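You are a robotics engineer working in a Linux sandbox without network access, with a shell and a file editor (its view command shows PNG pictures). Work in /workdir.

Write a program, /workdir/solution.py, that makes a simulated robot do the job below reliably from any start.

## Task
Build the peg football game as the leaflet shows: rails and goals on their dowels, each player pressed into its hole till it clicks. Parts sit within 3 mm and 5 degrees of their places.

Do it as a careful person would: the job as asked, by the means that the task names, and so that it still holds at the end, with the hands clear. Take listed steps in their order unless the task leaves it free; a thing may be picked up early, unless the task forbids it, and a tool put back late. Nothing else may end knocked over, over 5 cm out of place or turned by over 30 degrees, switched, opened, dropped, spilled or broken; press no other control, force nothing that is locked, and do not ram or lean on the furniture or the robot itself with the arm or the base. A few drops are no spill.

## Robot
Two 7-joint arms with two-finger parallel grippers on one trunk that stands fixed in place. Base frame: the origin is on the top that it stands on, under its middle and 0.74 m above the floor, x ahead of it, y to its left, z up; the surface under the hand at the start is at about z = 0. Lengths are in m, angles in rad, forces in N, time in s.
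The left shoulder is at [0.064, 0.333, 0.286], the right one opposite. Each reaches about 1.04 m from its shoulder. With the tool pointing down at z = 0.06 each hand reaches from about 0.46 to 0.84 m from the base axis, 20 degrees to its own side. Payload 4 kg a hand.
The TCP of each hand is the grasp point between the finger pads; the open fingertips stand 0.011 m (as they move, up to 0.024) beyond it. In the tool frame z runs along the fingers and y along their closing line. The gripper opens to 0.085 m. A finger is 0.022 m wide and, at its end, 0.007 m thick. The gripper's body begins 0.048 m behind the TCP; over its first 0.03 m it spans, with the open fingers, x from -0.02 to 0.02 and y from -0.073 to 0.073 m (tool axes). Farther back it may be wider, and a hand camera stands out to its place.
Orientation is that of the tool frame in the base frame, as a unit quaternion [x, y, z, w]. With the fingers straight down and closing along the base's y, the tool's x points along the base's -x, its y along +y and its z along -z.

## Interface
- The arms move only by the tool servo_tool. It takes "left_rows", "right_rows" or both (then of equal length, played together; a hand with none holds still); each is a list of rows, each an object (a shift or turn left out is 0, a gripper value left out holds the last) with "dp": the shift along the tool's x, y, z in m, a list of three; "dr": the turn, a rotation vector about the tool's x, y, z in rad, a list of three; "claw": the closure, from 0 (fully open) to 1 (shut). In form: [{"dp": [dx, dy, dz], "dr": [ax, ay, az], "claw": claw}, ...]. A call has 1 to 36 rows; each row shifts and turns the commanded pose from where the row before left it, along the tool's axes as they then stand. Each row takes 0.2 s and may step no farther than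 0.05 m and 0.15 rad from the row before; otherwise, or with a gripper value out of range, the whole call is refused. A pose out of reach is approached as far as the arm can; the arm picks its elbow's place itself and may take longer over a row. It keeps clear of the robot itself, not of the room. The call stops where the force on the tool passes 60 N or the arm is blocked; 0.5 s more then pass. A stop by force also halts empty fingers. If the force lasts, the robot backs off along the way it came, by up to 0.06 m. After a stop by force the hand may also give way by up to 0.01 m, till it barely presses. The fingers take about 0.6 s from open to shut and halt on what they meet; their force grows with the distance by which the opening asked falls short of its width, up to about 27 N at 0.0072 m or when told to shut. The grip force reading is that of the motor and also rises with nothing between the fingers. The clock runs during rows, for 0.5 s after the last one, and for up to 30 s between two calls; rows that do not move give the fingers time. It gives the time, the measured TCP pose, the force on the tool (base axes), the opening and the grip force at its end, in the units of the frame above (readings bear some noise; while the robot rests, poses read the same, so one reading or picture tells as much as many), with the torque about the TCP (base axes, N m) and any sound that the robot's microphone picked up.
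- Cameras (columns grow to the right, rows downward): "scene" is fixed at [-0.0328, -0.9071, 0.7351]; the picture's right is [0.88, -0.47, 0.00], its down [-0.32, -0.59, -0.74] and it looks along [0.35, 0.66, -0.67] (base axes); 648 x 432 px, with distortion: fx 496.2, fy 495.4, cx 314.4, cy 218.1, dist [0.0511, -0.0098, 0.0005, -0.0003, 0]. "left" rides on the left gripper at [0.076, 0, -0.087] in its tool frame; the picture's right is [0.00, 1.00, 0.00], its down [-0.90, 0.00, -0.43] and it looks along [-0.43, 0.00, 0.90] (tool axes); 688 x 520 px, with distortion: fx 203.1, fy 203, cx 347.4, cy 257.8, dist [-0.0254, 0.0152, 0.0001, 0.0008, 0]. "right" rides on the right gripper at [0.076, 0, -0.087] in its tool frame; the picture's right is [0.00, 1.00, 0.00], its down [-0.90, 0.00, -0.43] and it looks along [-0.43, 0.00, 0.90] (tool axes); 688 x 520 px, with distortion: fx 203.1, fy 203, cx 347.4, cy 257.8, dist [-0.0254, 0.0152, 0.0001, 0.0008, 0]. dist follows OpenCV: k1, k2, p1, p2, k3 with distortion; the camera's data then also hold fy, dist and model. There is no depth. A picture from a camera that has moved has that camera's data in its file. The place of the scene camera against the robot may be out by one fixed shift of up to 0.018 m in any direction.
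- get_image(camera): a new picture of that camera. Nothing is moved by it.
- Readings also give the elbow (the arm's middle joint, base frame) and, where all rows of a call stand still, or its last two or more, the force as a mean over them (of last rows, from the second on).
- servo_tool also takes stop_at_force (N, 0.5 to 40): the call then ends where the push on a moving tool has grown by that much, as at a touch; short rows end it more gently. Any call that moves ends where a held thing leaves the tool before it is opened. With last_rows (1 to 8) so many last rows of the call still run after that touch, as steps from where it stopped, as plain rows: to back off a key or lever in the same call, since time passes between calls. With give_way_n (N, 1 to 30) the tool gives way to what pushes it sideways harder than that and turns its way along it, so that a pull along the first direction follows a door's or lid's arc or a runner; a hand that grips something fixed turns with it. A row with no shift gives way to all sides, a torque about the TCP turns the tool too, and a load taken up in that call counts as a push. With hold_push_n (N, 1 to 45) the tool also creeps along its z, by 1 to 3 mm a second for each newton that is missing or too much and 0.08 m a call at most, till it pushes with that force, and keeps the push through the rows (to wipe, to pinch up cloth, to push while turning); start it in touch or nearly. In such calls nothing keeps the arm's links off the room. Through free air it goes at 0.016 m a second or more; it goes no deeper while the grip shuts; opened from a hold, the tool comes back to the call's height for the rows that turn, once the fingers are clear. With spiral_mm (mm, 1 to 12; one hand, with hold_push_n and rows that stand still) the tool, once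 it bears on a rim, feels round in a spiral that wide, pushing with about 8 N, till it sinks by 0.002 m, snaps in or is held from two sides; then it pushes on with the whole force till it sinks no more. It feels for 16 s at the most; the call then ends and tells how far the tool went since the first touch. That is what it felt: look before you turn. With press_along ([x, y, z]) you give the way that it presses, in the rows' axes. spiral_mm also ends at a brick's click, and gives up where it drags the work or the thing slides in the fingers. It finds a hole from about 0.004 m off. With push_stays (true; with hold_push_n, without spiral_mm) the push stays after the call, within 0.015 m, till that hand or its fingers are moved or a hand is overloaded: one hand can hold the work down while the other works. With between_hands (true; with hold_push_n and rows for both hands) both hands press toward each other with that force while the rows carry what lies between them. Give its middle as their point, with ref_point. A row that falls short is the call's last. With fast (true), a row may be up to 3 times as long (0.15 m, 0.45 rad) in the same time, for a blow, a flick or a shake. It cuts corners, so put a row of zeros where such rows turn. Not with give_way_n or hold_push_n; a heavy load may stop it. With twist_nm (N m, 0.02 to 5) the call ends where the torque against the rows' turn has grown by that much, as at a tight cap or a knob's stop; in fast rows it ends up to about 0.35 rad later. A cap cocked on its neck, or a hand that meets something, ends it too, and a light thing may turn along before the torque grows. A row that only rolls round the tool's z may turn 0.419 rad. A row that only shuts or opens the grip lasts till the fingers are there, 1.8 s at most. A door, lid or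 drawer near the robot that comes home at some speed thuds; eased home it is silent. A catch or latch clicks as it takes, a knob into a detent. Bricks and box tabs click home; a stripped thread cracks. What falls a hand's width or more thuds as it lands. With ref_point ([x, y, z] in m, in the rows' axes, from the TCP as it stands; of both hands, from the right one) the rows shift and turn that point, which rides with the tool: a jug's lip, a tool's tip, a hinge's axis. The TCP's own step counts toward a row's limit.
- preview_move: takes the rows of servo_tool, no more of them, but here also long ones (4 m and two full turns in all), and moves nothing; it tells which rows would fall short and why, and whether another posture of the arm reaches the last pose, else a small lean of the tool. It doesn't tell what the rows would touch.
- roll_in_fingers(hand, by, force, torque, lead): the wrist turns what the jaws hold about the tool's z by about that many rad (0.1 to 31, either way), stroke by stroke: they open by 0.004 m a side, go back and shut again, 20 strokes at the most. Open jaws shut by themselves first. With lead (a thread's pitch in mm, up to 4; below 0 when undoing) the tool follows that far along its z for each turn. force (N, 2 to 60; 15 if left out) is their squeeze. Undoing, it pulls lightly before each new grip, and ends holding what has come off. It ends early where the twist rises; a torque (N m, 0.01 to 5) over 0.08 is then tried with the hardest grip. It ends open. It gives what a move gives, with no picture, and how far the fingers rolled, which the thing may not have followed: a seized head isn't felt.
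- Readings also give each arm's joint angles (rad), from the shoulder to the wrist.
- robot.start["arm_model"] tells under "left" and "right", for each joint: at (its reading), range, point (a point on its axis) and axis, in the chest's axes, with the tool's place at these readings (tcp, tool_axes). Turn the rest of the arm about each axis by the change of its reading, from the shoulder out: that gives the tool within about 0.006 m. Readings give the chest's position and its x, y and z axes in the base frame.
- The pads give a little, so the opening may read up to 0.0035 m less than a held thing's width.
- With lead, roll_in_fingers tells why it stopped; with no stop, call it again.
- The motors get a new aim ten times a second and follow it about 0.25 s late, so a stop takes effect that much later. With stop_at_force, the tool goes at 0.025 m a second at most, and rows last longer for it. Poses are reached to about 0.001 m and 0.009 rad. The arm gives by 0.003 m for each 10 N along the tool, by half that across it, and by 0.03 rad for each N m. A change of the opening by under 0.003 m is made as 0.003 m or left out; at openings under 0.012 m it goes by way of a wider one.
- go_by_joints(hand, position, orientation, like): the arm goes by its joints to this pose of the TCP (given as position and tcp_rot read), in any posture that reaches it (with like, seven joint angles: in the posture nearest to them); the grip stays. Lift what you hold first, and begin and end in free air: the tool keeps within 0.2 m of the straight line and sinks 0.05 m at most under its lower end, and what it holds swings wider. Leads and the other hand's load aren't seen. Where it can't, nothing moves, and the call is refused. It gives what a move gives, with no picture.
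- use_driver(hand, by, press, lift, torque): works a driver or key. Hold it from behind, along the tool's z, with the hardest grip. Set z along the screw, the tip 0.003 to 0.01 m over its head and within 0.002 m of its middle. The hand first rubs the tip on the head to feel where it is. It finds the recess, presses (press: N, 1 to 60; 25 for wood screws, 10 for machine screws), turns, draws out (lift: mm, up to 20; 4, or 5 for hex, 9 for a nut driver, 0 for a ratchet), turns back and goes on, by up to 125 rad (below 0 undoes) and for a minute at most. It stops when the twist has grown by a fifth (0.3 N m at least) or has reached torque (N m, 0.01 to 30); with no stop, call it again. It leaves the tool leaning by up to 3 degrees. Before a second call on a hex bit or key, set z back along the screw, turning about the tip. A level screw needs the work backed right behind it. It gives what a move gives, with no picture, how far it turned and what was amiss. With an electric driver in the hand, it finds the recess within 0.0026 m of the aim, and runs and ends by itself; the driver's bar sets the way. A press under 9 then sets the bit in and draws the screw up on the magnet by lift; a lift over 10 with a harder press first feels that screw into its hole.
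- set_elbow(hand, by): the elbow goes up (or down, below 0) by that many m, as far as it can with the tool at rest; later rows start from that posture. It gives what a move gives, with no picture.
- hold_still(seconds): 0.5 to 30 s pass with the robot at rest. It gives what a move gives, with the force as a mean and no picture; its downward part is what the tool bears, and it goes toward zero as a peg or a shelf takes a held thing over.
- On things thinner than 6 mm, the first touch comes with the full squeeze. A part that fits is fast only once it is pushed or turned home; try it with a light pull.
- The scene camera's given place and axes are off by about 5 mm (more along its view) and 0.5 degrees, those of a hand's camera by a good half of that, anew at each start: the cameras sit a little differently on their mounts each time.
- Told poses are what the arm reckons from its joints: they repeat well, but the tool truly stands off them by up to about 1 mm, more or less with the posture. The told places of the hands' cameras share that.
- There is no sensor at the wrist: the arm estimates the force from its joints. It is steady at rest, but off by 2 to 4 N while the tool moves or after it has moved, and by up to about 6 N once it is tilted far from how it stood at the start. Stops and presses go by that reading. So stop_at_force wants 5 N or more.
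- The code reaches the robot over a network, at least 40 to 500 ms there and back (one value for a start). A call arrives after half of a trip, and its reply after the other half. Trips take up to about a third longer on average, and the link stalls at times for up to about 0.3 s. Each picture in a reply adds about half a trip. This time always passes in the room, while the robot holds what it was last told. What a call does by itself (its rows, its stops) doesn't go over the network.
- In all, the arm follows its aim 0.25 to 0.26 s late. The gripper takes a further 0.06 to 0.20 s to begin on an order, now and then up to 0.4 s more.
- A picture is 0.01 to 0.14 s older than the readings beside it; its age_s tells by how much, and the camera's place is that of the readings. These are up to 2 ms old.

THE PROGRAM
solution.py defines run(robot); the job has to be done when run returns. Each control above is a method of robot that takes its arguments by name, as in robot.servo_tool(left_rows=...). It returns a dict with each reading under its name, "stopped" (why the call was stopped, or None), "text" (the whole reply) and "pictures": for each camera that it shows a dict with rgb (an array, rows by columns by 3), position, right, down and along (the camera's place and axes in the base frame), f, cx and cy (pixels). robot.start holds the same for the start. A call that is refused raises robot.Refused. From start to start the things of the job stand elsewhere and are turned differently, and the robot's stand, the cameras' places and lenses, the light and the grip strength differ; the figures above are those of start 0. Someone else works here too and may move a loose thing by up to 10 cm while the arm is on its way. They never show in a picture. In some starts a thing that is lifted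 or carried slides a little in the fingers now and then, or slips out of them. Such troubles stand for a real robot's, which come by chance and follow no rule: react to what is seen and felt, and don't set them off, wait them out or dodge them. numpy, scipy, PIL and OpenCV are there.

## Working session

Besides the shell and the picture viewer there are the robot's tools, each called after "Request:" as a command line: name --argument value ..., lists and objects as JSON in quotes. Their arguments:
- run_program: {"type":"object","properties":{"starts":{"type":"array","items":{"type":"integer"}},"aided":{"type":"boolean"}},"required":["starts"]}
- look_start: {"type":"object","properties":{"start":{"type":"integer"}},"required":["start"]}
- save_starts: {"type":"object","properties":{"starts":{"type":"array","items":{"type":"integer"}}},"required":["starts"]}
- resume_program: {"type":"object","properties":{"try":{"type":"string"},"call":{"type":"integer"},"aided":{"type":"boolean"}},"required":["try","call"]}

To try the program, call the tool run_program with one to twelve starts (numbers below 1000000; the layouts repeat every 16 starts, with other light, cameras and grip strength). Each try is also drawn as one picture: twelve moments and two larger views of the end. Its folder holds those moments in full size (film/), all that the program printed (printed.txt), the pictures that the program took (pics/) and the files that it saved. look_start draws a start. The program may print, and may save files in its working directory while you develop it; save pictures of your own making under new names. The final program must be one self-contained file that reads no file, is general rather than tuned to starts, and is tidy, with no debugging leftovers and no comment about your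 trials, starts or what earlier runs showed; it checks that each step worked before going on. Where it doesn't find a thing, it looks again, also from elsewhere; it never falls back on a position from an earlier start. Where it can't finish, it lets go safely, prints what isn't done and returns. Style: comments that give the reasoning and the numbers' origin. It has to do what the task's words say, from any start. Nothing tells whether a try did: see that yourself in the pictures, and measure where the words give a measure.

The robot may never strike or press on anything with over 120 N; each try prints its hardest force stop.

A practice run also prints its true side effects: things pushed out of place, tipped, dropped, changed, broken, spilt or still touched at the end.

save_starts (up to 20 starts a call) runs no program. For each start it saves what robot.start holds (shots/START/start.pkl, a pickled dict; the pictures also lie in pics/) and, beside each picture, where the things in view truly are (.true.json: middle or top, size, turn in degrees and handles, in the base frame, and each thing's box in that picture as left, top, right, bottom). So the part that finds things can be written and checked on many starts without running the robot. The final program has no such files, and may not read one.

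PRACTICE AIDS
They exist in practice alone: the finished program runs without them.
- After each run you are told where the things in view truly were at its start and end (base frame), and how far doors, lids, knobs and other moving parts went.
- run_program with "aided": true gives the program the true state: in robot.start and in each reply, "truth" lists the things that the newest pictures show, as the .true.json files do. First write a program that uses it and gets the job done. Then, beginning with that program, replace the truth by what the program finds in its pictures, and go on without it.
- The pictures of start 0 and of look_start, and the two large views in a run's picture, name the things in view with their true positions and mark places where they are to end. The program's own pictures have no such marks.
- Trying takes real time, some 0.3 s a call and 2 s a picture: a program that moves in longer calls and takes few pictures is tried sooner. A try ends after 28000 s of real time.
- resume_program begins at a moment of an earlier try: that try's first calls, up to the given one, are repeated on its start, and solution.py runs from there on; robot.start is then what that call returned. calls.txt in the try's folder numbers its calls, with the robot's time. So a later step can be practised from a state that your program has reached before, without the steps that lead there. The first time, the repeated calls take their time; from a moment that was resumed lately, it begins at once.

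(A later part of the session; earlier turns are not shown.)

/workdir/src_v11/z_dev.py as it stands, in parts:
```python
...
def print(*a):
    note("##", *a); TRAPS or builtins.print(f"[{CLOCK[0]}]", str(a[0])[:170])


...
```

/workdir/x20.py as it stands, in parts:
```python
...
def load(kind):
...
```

Request:
run_program --starts '[1,8,10,13,15,136,40,56]' --aided true

```text
start 1: the program ran to its end; ended at 380 s after 244 calls; force stops 0; side effects: none; picture: runs/036_start1/film.png
truly, at the start (base frame, m): football board middle [0.316, -0.202, 0.016], turned -97.0 degrees; long side rail middle [0.33, 0.182, 0.014], turned 0.0 degrees; short end rail middle [0.33, 0.085, 0.014], turned 0.0 degrees; goal middle [0.377, -0.51, 0.024], turned 0.0 degrees; long side rail middle [0.33, 0.134, 0.014], turned 0.0 degrees; short end rail middle [0.33, 0.033, 0.014], turned 0.0 degrees; goal middle [0.437, -0.51, 0.024], turned 0.0 degrees; red player middle [0.315, -0.588, 0.026], turned -90.0 degrees; red player middle [0.26, -0.588, 0.026], turned -90.0 degrees; red player middle [0.205, -0.536, 0.026], turned -90.0 degrees; red player middle [0.315, -0.536, 0.026], turned -90.0 degrees; red player middle [0.205, -0.432, 0.026], turned -90.0 degrees; red player middle [0.205, -0.484, 0.026], turned -90.0 degrees; blue player middle [0.26, -0.432, 0.026], turned -90.0 degrees; blue player middle [0.26, -0.536, 0.026], turned -90.0 degrees; blue player middle [0.315, -0.484, 0.026], turned -90.0 degrees
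truly, at the end (base frame, m): football board middle [0.316, -0.202, 0.016], turned -97.0 degrees; long side rail middle [0.33, 0.182, 0.014], turned 0.0 degrees; short end rail middle [0.33, 0.085, 0.014], turned 0.0 degrees; goal middle [0.377, -0.51, 0.024], turned 0.0 degrees; long side rail middle [0.33, 0.134, 0.014], turned 0.0 degrees; short end rail middle [0.33, 0.033, 0.014], turned 0.0 degrees; goal middle [0.437, -0.51, 0.024], turned 0.0 degrees; red player middle [0.173, -0.385, 0.007], turned 48.0 degrees; red player middle [0.26, -0.588, 0.026], turned -90.0 degrees; red player middle [0.205, -0.536, 0.026], turned -90.0 degrees; red player middle [0.315, -0.536, 0.026], turned -90.0 degrees; red player middle [0.205, -0.432, 0.026], turned -90.0 degrees; red player middle [0.205, -0.484, 0.026], turned -90.0 degrees; blue player middle [0.26, -0.432, 0.026], turned -90.0 degrees; blue player middle [0.26, -0.536, 0.026], turned -90.0 degrees; blue player middle [0.315, -0.484, 0.026], turned -90.0 degrees

start 8: the program ran to its end; ended at 1016 s after 606 calls; force stops 0; side effects: none; picture: runs/036_start8/film.png
truly, at the start (base frame, m): football board middle [0.297, -0.198, 0.016], turned -85.0 degrees; long side rail middle [0.324, 0.179, 0.014], turned 1.0 degrees; short end rail middle [0.326, 0.082, 0.014], turned 1.0 degrees; goal middle [0.377, -0.51, 0.024], turned 0.0 degrees; long side rail middle [0.325, 0.131, 0.014], turned 1.0 degrees; short end rail middle [0.327, 0.03, 0.014], turned 1.0 degrees; goal middle [0.437, -0.51, 0.024], turned 0.0 degrees; red player middle [0.315, -0.588, 0.026], turned -90.0 degrees; red player middle [0.26, -0.588, 0.026], turned -90.0 degrees; red player middle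 [0.205, -0.536, 0.026], turned -90.0 degrees; red player middle [0.315, -0.536, 0.026], turned -90.0 degrees; red player middle [0.205, -0.432, 0.026], turned -90.0 degrees; red player middle [0.205, -0.484, 0.026], turned -90.0 degrees; blue player middle [0.26, -0.432, 0.026], turned -90.0 degrees; blue player middle [0.26, -0.536, 0.026], turned -90.0 degrees; blue player middle [0.315, -0.484, 0.026], turned -90.0 degrees
truly, at the end (base frame, m): football board middle [0.297, -0.198, 0.016], turned -85.0 degrees; long side rail middle [0.324, 0.179, 0.014], turned 1.0 degrees; short end rail middle [0.326, 0.082, 0.014], turned 1.0 degrees; goal middle [0.377, -0.511, 0.024], turned 2.0 degrees; long side rail middle [0.325, 0.131, 0.014], turned 1.0 degrees; short end rail middle [0.327, 0.03, 0.014], turned 1.0 degrees; goal middle [0.437, -0.51, 0.024], turned 0.0 degrees; red player middle [0.293, -0.153, 0.033], turned -143.0 degrees; red player middle [0.215, -0.08, 0.042], turned 7.0 degrees; red player middle [0.236, -0.138, 0.033], turned 20.0 degrees; red player middle [0.426, -0.506, 0.012], turned 129.0 degrees; red player middle [0.244, -0.223, 0.033], turned -24.0 degrees; red player middle [0.357, -0.258, 0.033], turned 93.0 degrees; blue player middle [0.26, -0.432, 0.026], turned -90.0 degrees; blue player middle [0.26, -0.536, 0.026], turned -90.0 degrees; blue player middle [0.315, -0.484, 0.026], turned -90.0 degrees

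start 10: the program ran to its end; ended at 1368 s after 717 calls; force stops 0; side effects: none; picture: runs/036_start10/film.png
truly, at the start (base frame, m): football board middle [0.256, 0.038, 0.016], turned -2.0 degrees; long side rail middle [0.305, 0.47, 0.014], turned -4.0 degrees; short end rail middle [0.298, 0.373, 0.014], turned -4.0 degrees; goal middle [0.377, -0.21, 0.024], turned 0.0 degrees; long side rail middle [0.301, 0.422, 0.014], turned -4.0 degrees; short end rail middle [0.294, 0.321, 0.014], turned -4.0 degrees; goal middle [0.437, -0.21, 0.024], turned 0.0 degrees; red player middle [0.315, -0.288, 0.026], turned -90.0 degrees; red player middle [0.26, -0.288, 0.026], turned -90.0 degrees; red player middle [0.205, -0.236, 0.026], turned -90.0 degrees; red player middle [0.315, -0.236, 0.026], turned -90.0 degrees; red player middle [0.205, -0.132, 0.026], turned -90.0 degrees; red player middle [0.205, -0.184, 0.026], turned -90.0 degrees; blue player middle [0.26, -0.132, 0.026], turned -90.0 degrees; blue player middle [0.26, -0.236, 0.026], turned -90.0 degrees; blue player middle [0.315, -0.184, 0.026], turned -90.0 degrees
truly, at the end (base frame, m): football board middle [0.256, 0.041, 0.016], turned -4.0 degrees; long side rail middle [0.305, 0.47, 0.014], turned -4.0 degrees; short end rail middle [0.298, 0.373, 0.014], turned -4.0 degrees; goal middle [0.377, -0.211, 0.024], turned 0.0 degrees; long side rail middle [0.301, 0.422, 0.014], turned -4.0 degrees; short end rail middle [0.294, 0.321, 0.014], turned -4.0 degrees; goal middle [0.437, -0.21, 0.024], turned 0.0 degrees; red player middle [0.272, -0.015, 0.032], turned -46.0 degrees; red player middle [0.421, -0.191, 0.012], turned -83.0 degrees; red player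 middle [0.236, 0.192, 0.008], turned -139.0 degrees; red player middle [0.163, -0.101, 0.007], turned 99.0 degrees; red player middle [0.188, -0.01, 0.034], turned -78.0 degrees; red player middle [0.211, 0.044, 0.034], turned -53.0 degrees; blue player middle [0.26, -0.133, 0.026], turned -90.0 degrees; blue player middle [0.26, -0.237, 0.026], turned -90.0 degrees; blue player middle [0.315, -0.185, 0.026], turned -90.0 degrees

start 13: the program ran to its end; ended at 864 s after 433 calls; force stops 0; side effects: none; picture: runs/036_start13/film.png
truly, at the start (base frame, m): football board middle [0.287, -0.194, 0.016], turned -92.0 degrees; long side rail middle [0.33, 0.182, 0.014], turned 0.0 degrees; short end rail middle [0.33, 0.085, 0.014], turned 0.0 degrees; goal middle [0.377, -0.502, 0.024], turned 1.0 degrees; long side rail middle [0.33, 0.134, 0.014], turned 0.0 degrees; short end rail middle [0.33, 0.033, 0.014], turned 0.0 degrees; goal middle [0.437, -0.501, 0.024], turned 1.0 degrees; red player middle [0.317, -0.581, 0.026], turned -89.0 degrees; red player middle [0.262, -0.583, 0.026], turned -89.0 degrees; red player middle [0.205, -0.532, 0.026], turned -89.0 degrees; red player middle [0.315, -0.529, 0.026], turned -89.0 degrees; red player middle [0.203, -0.428, 0.026], turned -89.0 degrees; red player middle [0.204, -0.48, 0.026], turned -89.0 degrees; blue player middle [0.258, -0.427, 0.026], turned -89.0 degrees; blue player middle [0.26, -0.531, 0.026], turned -89.0 degrees; blue player middle [0.314, -0.477, 0.026], turned -89.0 degrees
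truly, at the end (base frame, m): football board middle [0.287, -0.194, 0.016], turned -92.0 degrees; long side rail middle [0.33, 0.182, 0.014], turned 0.0 degrees; short end rail middle [0.33, 0.085, 0.014], turned 0.0 degrees; goal middle [0.377, -0.502, 0.024], turned 1.0 degrees; long side rail middle [0.33, 0.134, 0.014], turned 0.0 degrees; short end rail middle [0.33, 0.033, 0.014], turned 0.0 degrees; goal middle [0.437, -0.5, 0.024], turned 1.0 degrees; red player middle [0.289, -0.149, 0.033], turned 93.0 degrees; red player middle [0.341, -0.261, 0.033], turned 156.0 degrees; red player middle [0.232, -0.212, 0.034], turned 23.0 degrees; red player middle [0.234, -0.127, 0.033], turned -25.0 degrees; red player middle [0.203, -0.428, 0.026], turned -89.0 degrees; red player middle [0.204, -0.48, 0.026], turned -89.0 degrees; blue player middle [0.258, -0.427, 0.026], turned -89.0 degrees; blue player middle [0.26, -0.531, 0.026], turned -89.0 degrees; blue player middle [0.314, -0.477, 0.026], turned -89.0 degrees

start 15: the program ran to its end; ended at 1018 s after 570 calls; force stops 0; side effects: none; picture: runs/036_start15/film.png
truly, at the start (base frame, m): football board middle [0.288, -0.208, 0.016], turned -83.0 degrees; long side rail middle [0.318, 0.18, 0.014], turned 0.0 degrees; short end rail middle [0.318, 0.084, 0.014], turned 0.0 degrees; goal middle [0.377, -0.51, 0.024], turned 0.0 degrees; long side rail middle [0.318, 0.132, 0.014], turned 0.0 degrees; short end rail middle [0.318, 0.031, 0.014], turned 0.0 degrees; goal middle [0.437, -0.51, 0.024], turned 0.0 degrees; red player middle [0.315, -0.588, 0.026], turned -90.0 degrees; red player middle [0.26, -0.588, 0.026], turned -90.0 degrees; red player middle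 [0.205, -0.536, 0.026], turned -90.0 degrees; red player middle [0.315, -0.536, 0.026], turned -90.0 degrees; red player middle [0.205, -0.432, 0.026], turned -90.0 degrees; red player middle [0.205, -0.484, 0.026], turned -90.0 degrees; blue player middle [0.26, -0.432, 0.026], turned -90.0 degrees; blue player middle [0.26, -0.536, 0.026], turned -90.0 degrees; blue player middle [0.315, -0.484, 0.026], turned -90.0 degrees
truly, at the end (base frame, m): football board middle [0.288, -0.208, 0.016], turned -83.0 degrees; long side rail middle [0.318, 0.18, 0.014], turned 0.0 degrees; short end rail middle [0.318, 0.084, 0.014], turned 0.0 degrees; goal middle [0.377, -0.51, 0.024], turned 0.0 degrees; long side rail middle [0.318, 0.132, 0.014], turned 0.0 degrees; short end rail middle [0.319, 0.033, 0.014], turned -1.0 degrees; goal middle [0.439, -0.511, 0.024], turned -3.0 degrees; red player middle [0.283, -0.164, 0.033], turned 34.0 degrees; red player middle [0.351, -0.266, 0.033], turned -126.0 degrees; red player middle [0.205, -0.536, 0.026], turned -90.0 degrees; red player middle [0.237, -0.235, 0.033], turned -53.0 degrees; red player middle [0.205, -0.432, 0.026], turned -90.0 degrees; red player middle [0.226, -0.15, 0.033], turned -12.0 degrees; blue player middle [0.26, -0.432, 0.026], turned -90.0 degrees; blue player middle [0.26, -0.536, 0.026], turned -90.0 degrees; blue player middle [0.315, -0.484, 0.026], turned -90.0 degrees

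start 136: the program ran to its end; ended at 935 s after 543 calls; force stops 0; side effects: none; picture: runs/036_start136/film.png
truly, at the start (base frame, m): football board middle [0.297, -0.198, 0.016], turned -85.0 degrees; long side rail middle [0.324, 0.179, 0.014], turned 1.0 degrees; short end rail middle [0.326, 0.082, 0.014], turned 1.0 degrees; goal middle [0.377, -0.51, 0.024], turned 0.0 degrees; long side rail middle [0.325, 0.131, 0.014], turned 1.0 degrees; short end rail middle [0.327, 0.03, 0.014], turned 1.0 degrees; goal middle [0.437, -0.51, 0.024], turned 0.0 degrees; red player middle [0.315, -0.588, 0.026], turned -90.0 degrees; red player middle [0.26, -0.588, 0.026], turned -90.0 degrees; red player middle [0.205, -0.536, 0.026], turned -90.0 degrees; red player middle [0.315, -0.536, 0.026], turned -90.0 degrees; red player middle [0.205, -0.432, 0.026], turned -90.0 degrees; red player middle [0.205, -0.484, 0.026], turned -90.0 degrees; blue player middle [0.26, -0.432, 0.026], turned -90.0 degrees; blue player middle [0.26, -0.536, 0.026], turned -90.0 degrees; blue player middle [0.315, -0.484, 0.026], turned -90.0 degrees
truly, at the end (base frame, m): football board middle [0.297, -0.198, 0.016], turned -85.0 degrees; long side rail middle [0.324, 0.179, 0.014], turned 1.0 degrees; short end rail middle [0.326, 0.082, 0.014], turned 1.0 degrees; goal middle [0.377, -0.511, 0.024], turned 0.0 degrees; long side rail middle [0.325, 0.131, 0.014], turned 1.0 degrees; short end rail middle [0.327, 0.03, 0.014], turned 1.0 degrees; goal middle [0.437, -0.511, 0.024], turned 0.0 degrees; red player middle [0.293, -0.153, 0.033], turned 1.0 degrees; red player middle [0.236, -0.138, 0.033], turned 4.0 degrees; red player middle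 [0.411, -0.368, 0.007], turned -52.0 degrees; red player middle [0.365, -0.52, 0.012], turned -46.0 degrees; red player middle [0.428, -0.019, 0.008], turned 109.0 degrees; red player middle [0.244, -0.223, 0.033], turned -10.0 degrees; blue player middle [0.26, -0.433, 0.026], turned -90.0 degrees; blue player middle [0.259, -0.537, 0.026], turned -90.0 degrees; blue player middle [0.315, -0.485, 0.026], turned -90.0 degrees

start 40: the program ran to its end; ended at 799 s after 509 calls; force stops 0; side effects: none; picture: runs/036_start40/film.png
truly, at the start (base frame, m): football board middle [0.297, -0.198, 0.016], turned -85.0 degrees; long side rail middle [0.324, 0.179, 0.014], turned 1.0 degrees; short end rail middle [0.326, 0.082, 0.014], turned 1.0 degrees; goal middle [0.377, -0.51, 0.024], turned 0.0 degrees; long side rail middle [0.325, 0.131, 0.014], turned 1.0 degrees; short end rail middle [0.327, 0.03, 0.014], turned 1.0 degrees; goal middle [0.437, -0.51, 0.024], turned 0.0 degrees; red player middle [0.315, -0.588, 0.026], turned -90.0 degrees; red player middle [0.26, -0.588, 0.026], turned -90.0 degrees; red player middle [0.205, -0.536, 0.026], turned -90.0 degrees; red player middle [0.315, -0.536, 0.026], turned -90.0 degrees; red player middle [0.205, -0.432, 0.026], turned -90.0 degrees; red player middle [0.205, -0.484, 0.026], turned -90.0 degrees; blue player middle [0.26, -0.432, 0.026], turned -90.0 degrees; blue player middle [0.26, -0.536, 0.026], turned -90.0 degrees; blue player middle [0.315, -0.484, 0.026], turned -90.0 degrees
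truly, at the end (base frame, m): football board middle [0.297, -0.198, 0.016], turned -85.0 degrees; long side rail middle [0.324, 0.179, 0.014], turned 1.0 degrees; short end rail middle [0.326, 0.082, 0.014], turned 1.0 degrees; goal middle [0.377, -0.511, 0.024], turned 0.0 degrees; long side rail middle [0.325, 0.131, 0.014], turned 1.0 degrees; short end rail middle [0.327, 0.03, 0.014], turned 1.0 degrees; goal middle [0.437, -0.511, 0.024], turned 0.0 degrees; red player middle [0.293, -0.153, 0.033], turned 2.0 degrees; red player middle [0.26, -0.589, 0.026], turned -90.0 degrees; red player middle [0.244, -0.223, 0.033], turned -26.0 degrees; red player middle [0.236, -0.138, 0.033], turned -164.0 degrees; red player middle [0.205, -0.432, 0.026], turned -90.0 degrees; red player middle [0.357, -0.258, 0.033], turned 137.0 degrees; blue player middle [0.26, -0.433, 0.026], turned -90.0 degrees; blue player middle [0.26, -0.537, 0.026], turned -90.0 degrees; blue player middle [0.315, -0.485, 0.026], turned -90.0 degrees

start 56: the program ran to its end; ended at 1010 s after 564 calls; force stops 0; side effects: none; picture: runs/036_start56/film.png
truly, at the start (base frame, m): football board middle [0.297, -0.198, 0.016], turned -85.0 degrees; long side rail middle [0.324, 0.179, 0.014], turned 1.0 degrees; short end rail middle [0.326, 0.082, 0.014], turned 1.0 degrees; goal middle [0.377, -0.51, 0.024], turned 0.0 degrees; long side rail middle [0.325, 0.131, 0.014], turned 1.0 degrees; short end rail middle [0.327, 0.03, 0.014], turned 1.0 degrees; goal middle [0.437, -0.51, 0.024], turned 0.0 degrees; red player middle [0.315, -0.588, 0.026], turned -90.0 degrees; red player middle [0.26, -0.588, 0.026], turned -90.0 degrees; red player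 middle [0.205, -0.536, 0.026], turned -90.0 degrees; red player middle [0.315, -0.536, 0.026], turned -90.0 degrees; red player middle [0.205, -0.432, 0.026], turned -90.0 degrees; red player middle [0.205, -0.484, 0.026], turned -90.0 degrees; blue player middle [0.26, -0.432, 0.026], turned -90.0 degrees; blue player middle [0.26, -0.536, 0.026], turned -90.0 degrees; blue player middle [0.315, -0.484, 0.026], turned -90.0 degrees
truly, at the end (base frame, m): football board middle [0.297, -0.198, 0.016], turned -85.0 degrees; long side rail middle [0.324, 0.179, 0.014], turned 1.0 degrees; short end rail middle [0.326, 0.082, 0.014], turned 1.0 degrees; goal middle [0.376, -0.512, 0.024], turned -2.0 degrees; long side rail middle [0.325, 0.131, 0.014], turned 1.0 degrees; short end rail middle [0.327, 0.03, 0.014], turned 1.0 degrees; goal middle [0.438, -0.512, 0.024], turned 0.0 degrees; red player middle [0.217, -0.081, 0.042], turned -140.0 degrees; red player middle [0.236, -0.138, 0.033], turned 168.0 degrees; red player middle [0.244, -0.222, 0.034], turned 159.0 degrees; red player middle [0.293, -0.153, 0.033], turned -10.0 degrees; red player middle [0.205, -0.433, 0.026], turned -91.0 degrees; red player middle [0.357, -0.258, 0.033], turned 86.0 degrees; blue player middle [0.26, -0.433, 0.026], turned -90.0 degrees; blue player middle [0.26, -0.537, 0.026], turned -90.0 degrees; blue player middle [0.315, -0.485, 0.026], turned -90.0 degrees
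```

```bash
cd /workdir; for s in 1 8 10 13 15 136 40 56; do cp -r runs/036_start$s keep/; echo "#### $s"; python3 nt2.py 036_start$s | cut -c1-330; done
```

```text
#### 1

 48 p16 r c0 [314 -587 16] ((0 0 13) 15 True) t0 place
== 65 DROP DROPPED red player [312 -377 126] <0.91 [330 -384 7] 78 90>
 77 p22 l c30 [330 -384 7 ] (4 False) t30 [136 -363 7 ] shoved [-84 9 1] <0.93 [278 -376 9 ] 46 90>
 106 p30 l c25 [278 -376 9 ] (4 False) t30 [129 -357 9 ] shoved [-73 9 -0] <0.84 [231 -379 10] 47 90>
 126 p34 l c21 [231 -379 10] (4 False) t30 [142 -368 10] shoved [-87 9 2] <0.89 [180 -378 9 ] 49 91>
 145 p38 l c19 [180 -378 9 ] (4 False) t30 [136 -372 9 ] shoved [-44 4 2] #the left hand was stopped: the pose is out of reac #the left hand was stopped: the pose is out of reac #the left hand was stopped: the pose is out of reac #the left hand was stopped: the pose is out of reac #the left hand was stopped: the pose is out of r
#### 8

 48 p16 r c0 [315 -588 15] ((0 0 13) 15 True) t0 place
== 63 DROP DROPPED red player [350 -401 123] <0.77 [344 -427 11] 27 90>
 74 p22 r c28 [344 -427 11] ((0 0 33) 11 False) t20 [389 -199 29 ]
 92 p26 r c7 [389 -199 29 ] ((0 0 10) 15 False) t45 [216 -79 32 ]
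 109 p30 r c0 [216 -79 32 ] ((0 0 13) 15 True) t0 place
 133 p35 r c0 [315 -535 15] ((0 0 13) 15 True) t0 place
== 149 DROP DROPPED red player [390 -492 124] <-> <0.48 [532 -360 47] 177 1> <0.45 [537 -264 46] 172 1> <-> <red player [420 -504 14] 0 0>
 197 p54 r c0 [260 -588 15] ((0 0 13) 15 True) t0 place #the blue player next to it is not where it was <-> <0.76 [260 -535 15] 160 1>
 212 p59 r c0 [205 -535 15] ((0 0 13) 15 True) t8 place
 240 p64 r c0 [205 -483 15] ((0 0 13) 15 True) t8 place
== 255 DROP DROPPED red player [371 -402 124] <0.78 [344 -420 11] 53 90> <-> <-> <-> <-> <-> <0.57 [537 -262 53] 98 0> <red player [555 -269 15] 0 0> <red player [543 -364 15 ] 0 0>
 311 p85 r c0 [204 -431 15 ] ((0 0 13) 15 True) t15 place
 337 p90 r c3 [260 -588 15] ((0 0 13) 15 True) t0 place
== 355 DROP DROPPED red player [424 -141 125] <0.9 [438 -153 7] 20 90> <0.47 [533 -262 47] 155 2> <-> <0.83 [344 -420 11] 53 90> <0.51 [532 -361 47] 114 1> <0.45 [538 -266 46] 149 1> <-> <-> <-> <0.52 [537 -263 52] 80 0> <-> <-> <0.38 [328 -56 15] 166 0> <0.52 [327 -54 11] 46 0> <-> <-> <-> <->
 508 p141 l c15 [438 -153 7] ((0 0 11) 42 False) t0 [349 -58 29]
 528 p145 r c24 [344 -420 11] ((0 0 33) 11 False) t0 [389 -199 29]
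 548 p149 r c7 [349 -58 29] ((0 0 10) 15 False) t45 [216 -79 32]
 565 p153 r c10 [389 -199 29] ((0 0 16) 15 False) t45 [378 -316 32]
 584 p157 r c0 [378 -316 32] ((0 0 13) 15 True) t0 place STRAYS LEFT [('blue player' array([260 -535 32])) ('red player' array([216 -79 48]))] [True True True True]
#### 10

 56 p20 l c0 [204 -184 15] ((0 0 13) 15 True) t0 place
== 71 DROP DROPPED red player [235 -89 124] <0.84 [242 -82 6] 93 90>
 82 p26 l c23 [242 -82 7] (4 False) t0 [17 -72 7] #has too little room for this grip
 86 p27 l c26 [240 -82 7] (4 False) t0 [15 -72 7] #has too little room for this grip
 90 p28 l c31 [241 -81 7] (4 False) t0 [31 -72 7] shoved [-210 6 -0] <0.93 [60 -62 6] 80 90>
 108 p31 l c18 [60 -62 7] ((0 0 4) 15 False) t0 [387 -33 29 ]
 127 p35 l c7 [387 -33 29 ] ((0 0 10) 15 False) t45 [259 123 32 ]
 144 p39 l c0 [259 123 32 ] ((0 0 13) 15 True) t0 place
 166 p44 l c0 [259 -288 14 ] ((0 0 13) 15 True) t0 place
== 182 DROP DROPPED red player [404 -205 125] <0.54 [416 -195 2] 92 1> <0.43 [112 5 11] 160 1> <0.46 [113 5 7] 166 0> <-> <-> <0.59 [414 -190 5] 86 1> <0.65 [417 -192 2] 98 1> <red player [416 -193 13] 0 0>
 244 p66 l c0 [204 -131 15] ((0 0 13) 15 True) t0 place
 272 p71 l c0 [314 -236 16] ((0 0 13) 15 True) t0 place
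== 287 DROP DROPPED red player [313 -85 126] <0.75 [325 -97 9] 83 90> <-> <red player [415 -186 17] 0 0>
 300 p77 r c33 [325 -97 9] (4 False) t30 [101 -82 9] shoved [-223 15 1] <0.63 [306 -102 6] 99 60> <0.86 [301 -98 7] 95 90> <0.56 [417 -189 2] 109 0> <0.51 [543 -70 40] 177 1> <0.51 [536 -68 36] 46 1> <-> <0.56 [417 -191 4] 97 2> <0.47 [540 -69 44] 177 1> <-> <-> <-> <0.54 [539 -69 47] 0 0> <-> <-> <0.62 [549 37 67] 163 90> <-> <
 476 p130 r c34 [301 -98 7 ] (4 False) t30 [122 -87 7 ] shoved [-131 7 -1] <0.75 [192 -88 7] 60 90> <0.45 [111 8 1] 97 1> <0.53 [113 6 8] 143 1> <-> <-> <-> <-> <-> <-> <0.54 [538 -69 48] 166 0> <0.54 [540 27 52] 0 2> <-> <0.53 [540 -69 46] 177 0> <0.51 [539 -68 46] 91 1> <0.42 [164 88 18] 161 1> <0.42 [117 91 8] 63 0> <-> <->
 637 p180 r c23 [192 -88 7] (4 False) t0 [27 -77 7] shoved [-162 8 0]
 647 p181 r c0 [314 -288 15] ((0 0 13) 15 True) t8 place
 699 p188 r c0 [204 -235 15] ((0 0 13) 15 True) t15 place
== 715 DROP DROPPED red player [223 210 124] #no such part is to be seen #no such part is to be seen #no such part is to be seen #no such part is to be seen #no such part is to be seen #no such part is to be seen #no such part is to be seen #no such part is to be seen #no such part is to be seen #no such part is to be seen #no s
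#### 13

 51 p18 r c0 [316 -581 15] ((0 0 13) 15 True) t0 place
== 68 DROP DROPPED red player [402 -239 123] <0.92 [486 -292 8] 146 90>
 79 p24 r c17 [486 -292 8] ((0 0 10) 15 False) t35 [361 -70 32 ]
 98 p28 r c0 [361 -70 32 ] ((0 0 13) 15 True) t0 place
 124 p33 r c0 [315 -529 15] ((0 0 13) 15 True) t0 place
== 142 DROP DROPPED red player [399 -470 125] <0.85 [418 -448 11] -13 90>
 153 p39 r c10 [418 -448 11] ((0 0 10) 15 False) t35 [221 -66 32]
 172 p43 r c0 [221 -66 32] ((0 0 13) 15 True) t0 place
 194 p48 r c0 [204 -532 15 ] ((0 0 13) 15 True) t8 place
== 211 DROP DROPPED red player [407 -236 124] <0.96 [422 -238 8] 1 90>
 223 p54 l c14 [422 -238 8] ((0 0 11) 42 False) t0 [356 -61 29]
 251 p62 r c8 [356 -61 29] ((0 0 10) 15 False) t45 [360 -70 32 ]
 268 p66 r c3 [360 -70 32 ] ((0 0 13) 15 True) t15 place
 293 p71 r c0 [261 -582 14] ((0 0 13) 15 True) t0 place
== 308 DROP DROPPED red player [414 -76 124] <0.82 [413 -84 8] 170 90>
 319 p77 r c19 [413 -84 8] (2 False) t15 [416 5 8] shoved [1 52 0 ] <0.81 [431 -55 8] 118 90>
 336 p81 r c14 [431 -55 8] (2 False) t15 [433 -10 8] shoved [1 43 -1] <0.82 [432 -25 8 ] 125 90>
 355 p85 l c10 [432 -25 8 ] ((0 0 4) 15 False) t35 [354 -320 31] #is not where it was <0.79 [431 -25 7] 125 90>
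 370 p90 l c13 [431 -25 7] ((0 0 10) 15 False) t20 [348 -330 29]
 388 p94 l c7 [348 -330 29] ((0 0 10) 15 False) t45 [221 -66 31]
 405 p98 l c3 [221 -66 31] ((0 0 13) 15 True) t0 place STRAYS LEFT [] [True True True True]
#### 15

 48 p16 r c0 [315 -587 15] ((0 0 13) 15 True) t0 place
== 63 DROP DROPPED red player [416 -381 126] <0.88 [421 -435 11 ] 4 90>
 74 p22 r c13 [421 -435 11 ] ((0 0 10) 15 False) t0 [368 -332 29]
 91 p26 r c7 [368 -332 29] ((0 0 10) 15 False) t45 [203 -91 32]
 108 p30 r c0 [203 -91 32] ((0 0 13) 15 True) t0 place
 132 p35 r c0 [204 -535 15] ((0 0 13) 15 True) t8 place #next to it is not where it was <0.72 [204 -483 16 ] 172 0>
 147 p40 r c0 [204 -483 16 ] ((0 0 13) 15 True) t8 place
== 165 DROP DROPPED red player [386 -443 125 ] <0.7 [380 -432 11] 32 91>
 176 p46 r c12 [380 -432 11] ((0 0 4) 15 False) t1 [367 -333 29]
 196 p50 r c9 [367 -333 29] ((0 0 4) 15 False) t45 [203 -91 32] #the right hand was stopped: stopped in row 17 (rig DROPPED red player [295 -197 124] <0.88 [291 -186 29] 154 90>
 218 p56 r c12 [291 -186 29] (1 False) t15 [311 -145 29] shoved [19 39 0] <0.95 [304 -168 29] 94 90>
 235 p60 r c8 [304 -168 30] ((0 0 10) 15 False) t35 [342 -74 32]
 253 p64 r c0 [342 -74 32] ((0 0 13) 15 True) t8 place
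 277 p69 r c0 [315 -534 14] ((0 0 13) 15 True) t15 place
== 294 DROP DROPPED red player [335 -367 123] <0.93 [352 -392 7] 101 90>
 305 p75 r c27 [352 -392 7] (0 False) t0 [411 -384 7] shoved [58 7 -0] <0.94 [396 -386 7] 95 90>
 323 p79 r c16 [396 -386 7] ((0 3 11) 42 False) t0 [368 -333 29]
 342 p83 r c11 [368 -333 29] ((0 0 16) 15 False) t35 [342 -75 32] #is not between the fingers <0.97 [368 -334 29] 158 90>
 362 p89 r c12 [368 -334 30] ((0 0 10) 15 False) t45 [203 -92 32]
 379 p93 r c3 [203 -92 32] ((0 0 13) 15 True) t15 place
 403 p98 r c0 [259 -587 15] ((0 0 13) 15 True) t0 place
== 420 DROP DROPPED red player [206 -14 125] <0.86 [209 17 11] 91 90>
 431 p104 r c46 [209 17 11] (0 False) t15 [238 20 11] shoved [27 2 0] <0.89 [221 16 11] 77 90>
 449 p108 r c32 [221 16 11] (4 False) t15 [162 30 11] shoved [-60 13 1] <0.87 [185 36 12] 47 90>
 467 p112 r c15 [185 36 12] ((0 0 4) 15 False) t20 [349 -83 29] short 11 #cannot be reached: the fingers met something <0.88 [185 36 11] 47 90>
 485 p117 r c28 [185 36 11] ((0 0 4) 15 False) t20 [349 -83 29] short 11 #cannot be reached: the fingers met something <0.86 [185 36 12 ] 47 90>
 502 p122 r c30 [185 36 12 ] ((0 0 -12) 8 False) t20 [334 -81 29]
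 520 p126 l c9 [334 -81 29] ((0 0 10) 15 False) t35 [204 -92 32]
 547 p134 l c6 [204 -92 32] ((0 0 13) 15 True) t0 place STRAYS LEFT [] [True True True True]
#### 136

 56 p20 r c0 [314 -588 16] ((0 0 13) 15 True) t0 place
== 73 DROP DROPPED red player [369 -382 123] <0.87 [382 -394 8] 99 90>
 84 p26 r c38 [382 -394 8] (0 False) t20 [426 -387 8] shoved [44 9 1] <0.83 [399 -394 8 ] 80 90>
 102 p30 r c46 [399 -394 8 ] (4 False) t15 [325 -400 8 ] shoved [-70 -4 1 ] <0.75 [363 -375 9] 23 90>
 120 p34 r c16 [363 -375 9] ((0 0 10) 15 False) t20 [371 -326 29]
 139 p38 r c7 [371 -326 29] ((0 0 10) 15 False) t45 [216 -79 31]
 157 p42 r c0 [216 -79 31] ((0 0 13) 15 True) t0 place
 181 p47 r c0 [314 -535 15] ((0 0 13) 15 True) t0 place
== 196 DROP DROPPED red player [330 -494 125 ] <-> <-> <0.52 [360 -523 13] 126 0> <-> <-> <-> <-> <-> <-> <0.53 [536 -263 53] 172 0> <-> <-> <-> <0.56 [328 -53 10] 17 0>
 326 p92 r c0 [259 -587 15] ((0 0 13) 15 True) t0 place
 353 p97 r c0 [205 -536 15] ((0 0 13) 15 True) t8 place
== 368 DROP DROPPED red player [304 -388 124] <0.91 [303 -388 8] 111 90> <-> <-> <-> <-> <-> <-> <-> <0.6 [537 -263 53] 0 0> <-> <0.52 [324 -53 2] 160 1> <-> <-> <->
 491 p139 r c20 [303 -388 8] (0 False) t20 [408 -379 8] shoved [107 9 -0]
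 501 p140 r c0 [205 -484 15] ((0 0 13) 15 True) t15 place
 525 p145 r c0 [205 -432 15] ((0 0 13) 15 True) t15 place
== 541 DROP DROPPED red player [392 -25 125] #no such part is to be seen #no such part is to be seen #no such part is to be seen #no such part is to be seen #no such part is to be seen #no such part is to be seen #no such part is to be seen #no such part is to be seen #no such part is to be seen #no such part is to be seen #no s
#### 40

 56 p20 r c0 [315 -589 14] ((0 0 13) 15 True) t0 place
== 72 DROP DROPPED red player [218 -391 125] <0.91 [244 -395 7] 114 90>
 83 p26 r c33 [244 -395 7] (0 False) t20 [423 -379 7] shoved [181 17 0] <0.66 [533 -362 47] 0 1> <0.42 [538 -267 44] 0 1> <0.88 [315 -394 8] 76 90>
 122 p36 l c35 [315 -394 11] (0 False) t30 [434 -383 11] shoved [120 11 -2] <0.78 [355 -395 7] 78 90>
 140 p40 r c41 [355 -395 7] (0 False) t15 [460 -386 7] shoved [107 9 1] <0.95 [444 -392 7] 120 90>
 158 p44 r c26 [444 -392 7] ((0 0 33) 11 False) t0 [389 -199 29 ]
 177 p48 r c7 [389 -199 29 ] ((0 0 10) 15 False) t45 [216 -79 32 ]
 194 p52 r c0 [216 -79 32 ] ((0 0 13) 15 True) t0 place
 219 p57 r c0 [315 -537 14] ((0 0 13) 15 True) t0 place
== 237 DROP DROPPED red player [373 -436 123] <0.91 [397 -439 12] 88 90>
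 248 p63 r c14 [397 -439 12] ((0 0 11) 42 False) t0 [374 -326 29]
 268 p67 r c7 [374 -326 29] ((0 0 10) 15 False) t45 [216 -79 32]
 287 p71 r c3 [216 -79 32] ((0 0 13) 15 True) t0 place
 313 p76 r c0 [205 -537 14] ((0 0 13) 15 True) t8 place
== 328 DROP DROPPED red player [431 -226 124] <0.92 [452 -212 8] 127 90>
 340 p82 l c16 [452 -212 8] ((0 0 4) 15 False) t20 [362 -75 30]
 359 p86 r c8 [362 -75 30] ((0 0 10) 15 False) t45 [217 -79 32]
 378 p90 r c6 [217 -79 32] ((0 0 13) 15 True) t8 place
 405 p95 r c0 [259 -589 14] ((0 0 13) 15 True) t0 place #the blue player next to it is not where it was <0.76 [260 -537 15] 0 0>
 420 p100 r c0 [205 -485 15] ((0 0 13) 15 True) t8 place
== 436 DROP DROPPED red player [405 -109 126] <0.95 [454 -50 8] 67 90>
 447 p106 r c12 [454 -50 8] ((0 0 10) 15 False) t20 [374 -326 29 ]
 467 p110 r c9 [374 -326 29 ] ((0 0 4) 15 False) t45 [216 -79 32 ]
 484 p114 r c9 [216 -79 32 ] ((0 0 13) 15 True) t0 place STRAYS LEFT [('blue player' array([260 -537 32]))] [True True True True]
#### 56

 48 p16 r c0 [313 -588 14 ] ((0 0 13) 15 True) t0 place
== 63 DROP DROPPED red player [416 -376 124] <0.6 [417 -382 13] -1 89> <red player [418 -397 12] 0 0>
 74 p22 r c0 [313 -535 14] ((0 0 13) 15 True) t0 place
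 100 p27 r c0 [257 -588 13] ((0 0 13) 15 True) t0 place
== 116 DROP DROPPED red player [385 -442 126] <0.79 [400 -457 11] 34 90>
 127 p33 r c25 [400 -457 11] (6 False) t0 [410 -577 11] shoved [8 -120 0] <0.85 [391 -554 11] 49 90> <-> <-> <0.64 [414 -384 12] 27 90> <0.65 [416 -383 14] 10 89> <-> <-> <-> <red player [401 -403 13] 0 0>
 198 p55 r c19 [391 -554 11] ((0 0 16) 15 False) t35 [215 -79 32]
 219 p59 r c0 [215 -79 32] ((0 0 13) 15 True) t0 place
 248 p64 r c0 [204 -535 15] ((0 0 13) 15 True) t8 place
== 265 DROP DROPPED red player [209 -402 125] <0.83 [219 -406 21] -1 90> <0.65 [415 -383 10] 25 90> <0.69 [418 -383 12] 1 89>
 286 p73 l c20 [219 -406 22 ] ((0 0 -12) 8 False) t20 [375 -181 29] #is not between the fingers <0.9 [222 -408 22] -6 90> <0.64 [415 -384 12] 21 90> <0.66 [418 -383 12] 3 90> <red player [418 -396 13] 0 0>
 326 p86 l c18 [222 -408 22] ((0 0 4) 15 False) t20 [376 -180 29 ]
 345 p90 r c8 [376 -180 29 ] ((0 0 10) 15 False) t45 [215 -79 32 ]
 364 p94 r c3 [215 -79 32 ] ((0 0 13) 15 True) t8 place
 388 p99 r c0 [203 -483 15] ((0 0 13) 15 True) t8 place
== 405 DROP DROPPED red player [355 -12 126] <0.63 [352 -3 23] 1 89> <0.67 [414 -384 12] 26 89> <0.7 [416 -383 11] 13 90> <0.52 [531 -362 46] 120 1> <-> <0.94 [353 -1 18] 1 61> <0.48 [324 -51 4] 34 1> <0.5 [326 -59 10] 34 1> <0.56 [324 -51 10] 109 1> <-> <-> <0.89 [417 -387 8] 9 60>
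 501 p132 r c5 [353 -1 18] ((0 0 10) 15 False) t26 [355 -67 32]
 519 p136 r c7 [417 -387 8] ((0 0 16) 15 False) t25 [216 -79 32]
 537 p140 r c0 [355 -67 32] ((0 0 13) 15 True) t0 place STRAYS LEFT [('red player' array([216 -79 48]))] [True True True True]
```

```bash
cd /workdir && grep -n -E "^\[(14[0-9]|15[0-9]|16[0-5]) " keep/036_start1/notes.txt | cut -c1-420 | head -30; tail -8 keep/036_start1/notes.txt | cut -c1-300; python3 - <<'EOF'
import pickle,numpy as np
L=pickle.load(open('/workdir/keep/036_start1/log.pkl','rb'))
for j in list(range(148,162))+[len(L)-1]:
    r=L[j][2]
    print(j,L[j][0],{k:(len(v) if 'rows' in k else v) for k,v in L[j][1].items()},np.round(r.get('left_position',[0]),3),np.round(r.get('left_joint angles',[0]),2),np.round(r.get('right_position',[0]),3))
print(L[157][2]['text'][:900])
EOF
```

```text
54:[143 270s p38] fallen? red player 0.89 201 [ 180.7  -378.23    9.4 ] 49 91
55:[143 270s p38] tray orange [ 323. -507.] [298. 208.] 0.0
56:[143 270s p38] tray teal [431.   4.] [ 38. 118.] 90.0
57:[145 282s p38] plan the red player at (-45, 0) mm on the board left 19.67 [ 180.7  -378.23    9.4 ] grip (4, False) 0.0 tilts [30. 30.] headings [-97. -97.] to ('stop', array([ 136.05, -372.63,    9.4 ]), 91)
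58:[146 282s p38] preview left hand would fall short: row 7, 8 (row 7: the arm would meet the other arm; short by 0.041 m and 0.105 rad; no clear posture reaches the last pose from here; it does with the tool turned by [-0.262, 0.035, 0.0] rad about the base axes)
59:[149 289s p39] confirm [ 0.85 -0.04 -0.  ] 0.93 67
60:[152 296s p39] shoved [-44.6    4.55   2.28] [-44.65   5.61   0.  ] [ 4.6 -0.6  2.8]
61:[153 298s p39] ## the red player at (-45, 0) mm on the board: the red player had to be pushed to where it can be gripped
62:[154 300s p39] stopped the pose is out of reach None time_s: 299.7
69:[154 300s p39] ## the red player at (-45, 0) mm on the board: the left hand was stopped: the pose is out of reach
70:[155 300s p39] stopped the pose is out of reach None time_s: 300.5
77:[156 302s p39] stopped the pose is out of reach None time_s: 301.5
84:[156 302s p39] ## the red player at (-45, 0) mm on the board: the left hand was stopped: the pose is out of reach
85:[157 302s p39] stopped the pose is out of reach None time_s: 302.3
92:[158 303s p39] stopped the pose is out of reach None time_s: 303.3
99:[158 303s p39] ## the red player at (-45, 0) mm on the board: the left hand was stopped: the pose is out of reach
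100:[159 304s p39] stopped the pose is out of reach None time_s: 304.1
107:[160 305s p39] stopped the pose is out of reach None time_s: 305.0
114:[160 305s p39] ## the red player at (-45, 0) mm on the board: the left hand was stopped: the pose is out of reach
115:[161 306s p39] stopped the pose is out of reach None time_s: 305.8
122:[162 307s p39] stopped the pose is out of reach None time_s: 306.8
129:[162 307s p39] ## the red player at (-45, 0) mm on the board: the left hand was stopped: the pose is out of reach
130:[163 308s p39] stopped the pose is out of reach None time_s: 307.6
137:[164 309s p39] stopped the pose is out of reach None time_s: 308.6
144:[164 309s p39] ## the red player at (-45, 0) mm on the board: the left hand was stopped: the pose is out of reach
145:[165 309s p39] stopped the pose is out of reach None time_s: 309.4
[244 380s p39] stopped the pose is out of reach None time_s: 379.5
left_position: [0.1911, -0.3756, 0.1703]
left_tcp_rot: [-0.632, 0.731, -0.169, -0.196]
left_contact_force: [1.5, -1.2, 1.0]
left_ft_torque: [0.35, 0.13, -0.16]
left_finger_gap: 0.0
left_
[244 380s p39] ## the left hand was stopped: the pose is out of reach
148 servo_tool {'left_rows': 22} [ 0.295 -0.348  0.126] [ 1.2   1.35 -1.01  0.13  0.99  1.72  0.39] [ 0.342 -0.521  0.256]
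149 get_image {'camera': 'left'} [0] [0] [0]
150 servo_tool {'left_rows': 4} [ 0.231 -0.381  0.062] [ 0.75  1.32 -1.24  1.25  1.36  0.84 -0.27] [ 0.342 -0.521  0.256]
151 servo_tool {'left_rows': 6, 'stop_at_force': 8} [ 0.231 -0.381  0.032] [ 0.76  1.36 -1.2   1.26  1.39  0.79 -0.29] [ 0.342 -0.521  0.256]
152 servo_tool {'left_rows': 12, 'stop_at_force': 8} [ 0.187 -0.376  0.033] [ 0.8   1.32 -1.16  1.35  1.46  0.76 -0.46] [ 0.342 -0.521  0.256]
153 servo_tool {'left_rows': 5} [ 0.191 -0.376  0.072] [ 0.79  1.28 -1.22  1.33  1.39  0.82 -0.4 ] [ 0.342 -0.521  0.256]
154 servo_tool {'left_rows': 26} [ 0.191 -0.376  0.171] [ 0.79  1.16 -1.33  1.25  1.25  0.98 -0.3 ] [ 0.342 -0.521  0.256]
155 servo_tool {'left_rows': 8, 'stop_at_force': 8} [ 0.191 -0.376  0.17 ] [ 0.79  1.16 -1.33  1.25  1.25  0.98 -0.3 ] [ 0.342 -0.521  0.256]
156 servo_tool {'left_rows': 24} [ 0.191 -0.376  0.17 ] [ 0.79  1.16 -1.33  1.25  1.25  0.98 -0.3 ] [ 0.342 -0.521  0.256]
157 servo_tool {'left_rows': 8, 'stop_at_force': 8} [ 0.191 -0.376  0.17 ] [ 0.79  1.16 -1.33  1.25  1.25  0.98 -0.3 ] [ 0.342 -0.521  0.256]
158 servo_tool {'left_rows': 24} [ 0.191 -0.376  0.17 ] [ 0.79  1.16 -1.33  1.25  1.25  0.98 -0.3 ] [ 0.342 -0.521  0.256]
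159 servo_tool {'left_rows': 8, 'stop_at_force': 8} [ 0.191 -0.376  0.17 ] [ 0.79  1.16 -1.33  1.25  1.25  0.98 -0.3 ] [ 0.342 -0.521  0.256]
160 servo_tool {'left_rows': 24} [ 0.191 -0.376  0.17 ] [ 0.79  1.16 -1.33  1.25  1.25  0.98 -0.3 ] [ 0.342 -0.521  0.256]
161 servo_tool {'left_rows': 8, 'stop_at_force': 8} [ 0.191 -0.376  0.17 ] [ 0.79  1.16 -1.33  1.25  1.25  0.98 -0.3 ] [ 0.342 -0.521  0.256]
244 servo_tool {'left_rows': 24} [ 0.191 -0.376  0.17 ] [ 0.79  1.16 -1.33  1.25  1.25  0.98 -0.3 ] [ 0.342 -0.521  0.256]
time_s: 302.3
left_position: [0.1912, -0.3756, 0.1703]
left_tcp_rot: [-0.632, 0.731, -0.169, -0.196]
left_contact_force: [1.6, -1.3, 1.0]
left_ft_torque: [0.36, 0.13, -0.15]
left_finger_gap: 0.0
left_grasp_force: 32.2
left_joint angles: [0.787, 1.161, -1.328, 1.25, 1.253, 0.983, -0.302]
left_elbow: [0.3381, 0.066, 0.459]
left hand out of reach, approached as far as the arm can: row 1 (row 1: the arm would meet the other arm; short by 0.01 m and 0.0 rad)
right_position: [0.3418, -0.5211, 0.2564]
right_tcp_rot: [0.955, -0.296, 0.0, -0.001]
right_contact_force: [0.2, -0.2, 0.9]
right_ft_torque: [-0.06, 0.06, -0.07]
right_finger_gap: 0.0853
right_grasp_force: 0.0
right_joint angles: [0.534, 0.478, 1.616, 1.913, -0.499, 1.29, 0.639]
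right_elbow: [0.237, -0.2389, 0.657]
left joints allow a turn about the tool's z of: [0.0, -2.967]
chest position: [-0.0, 0.0, 0.2859]
chest axes: [[1.0, 0.0, 0.0
```

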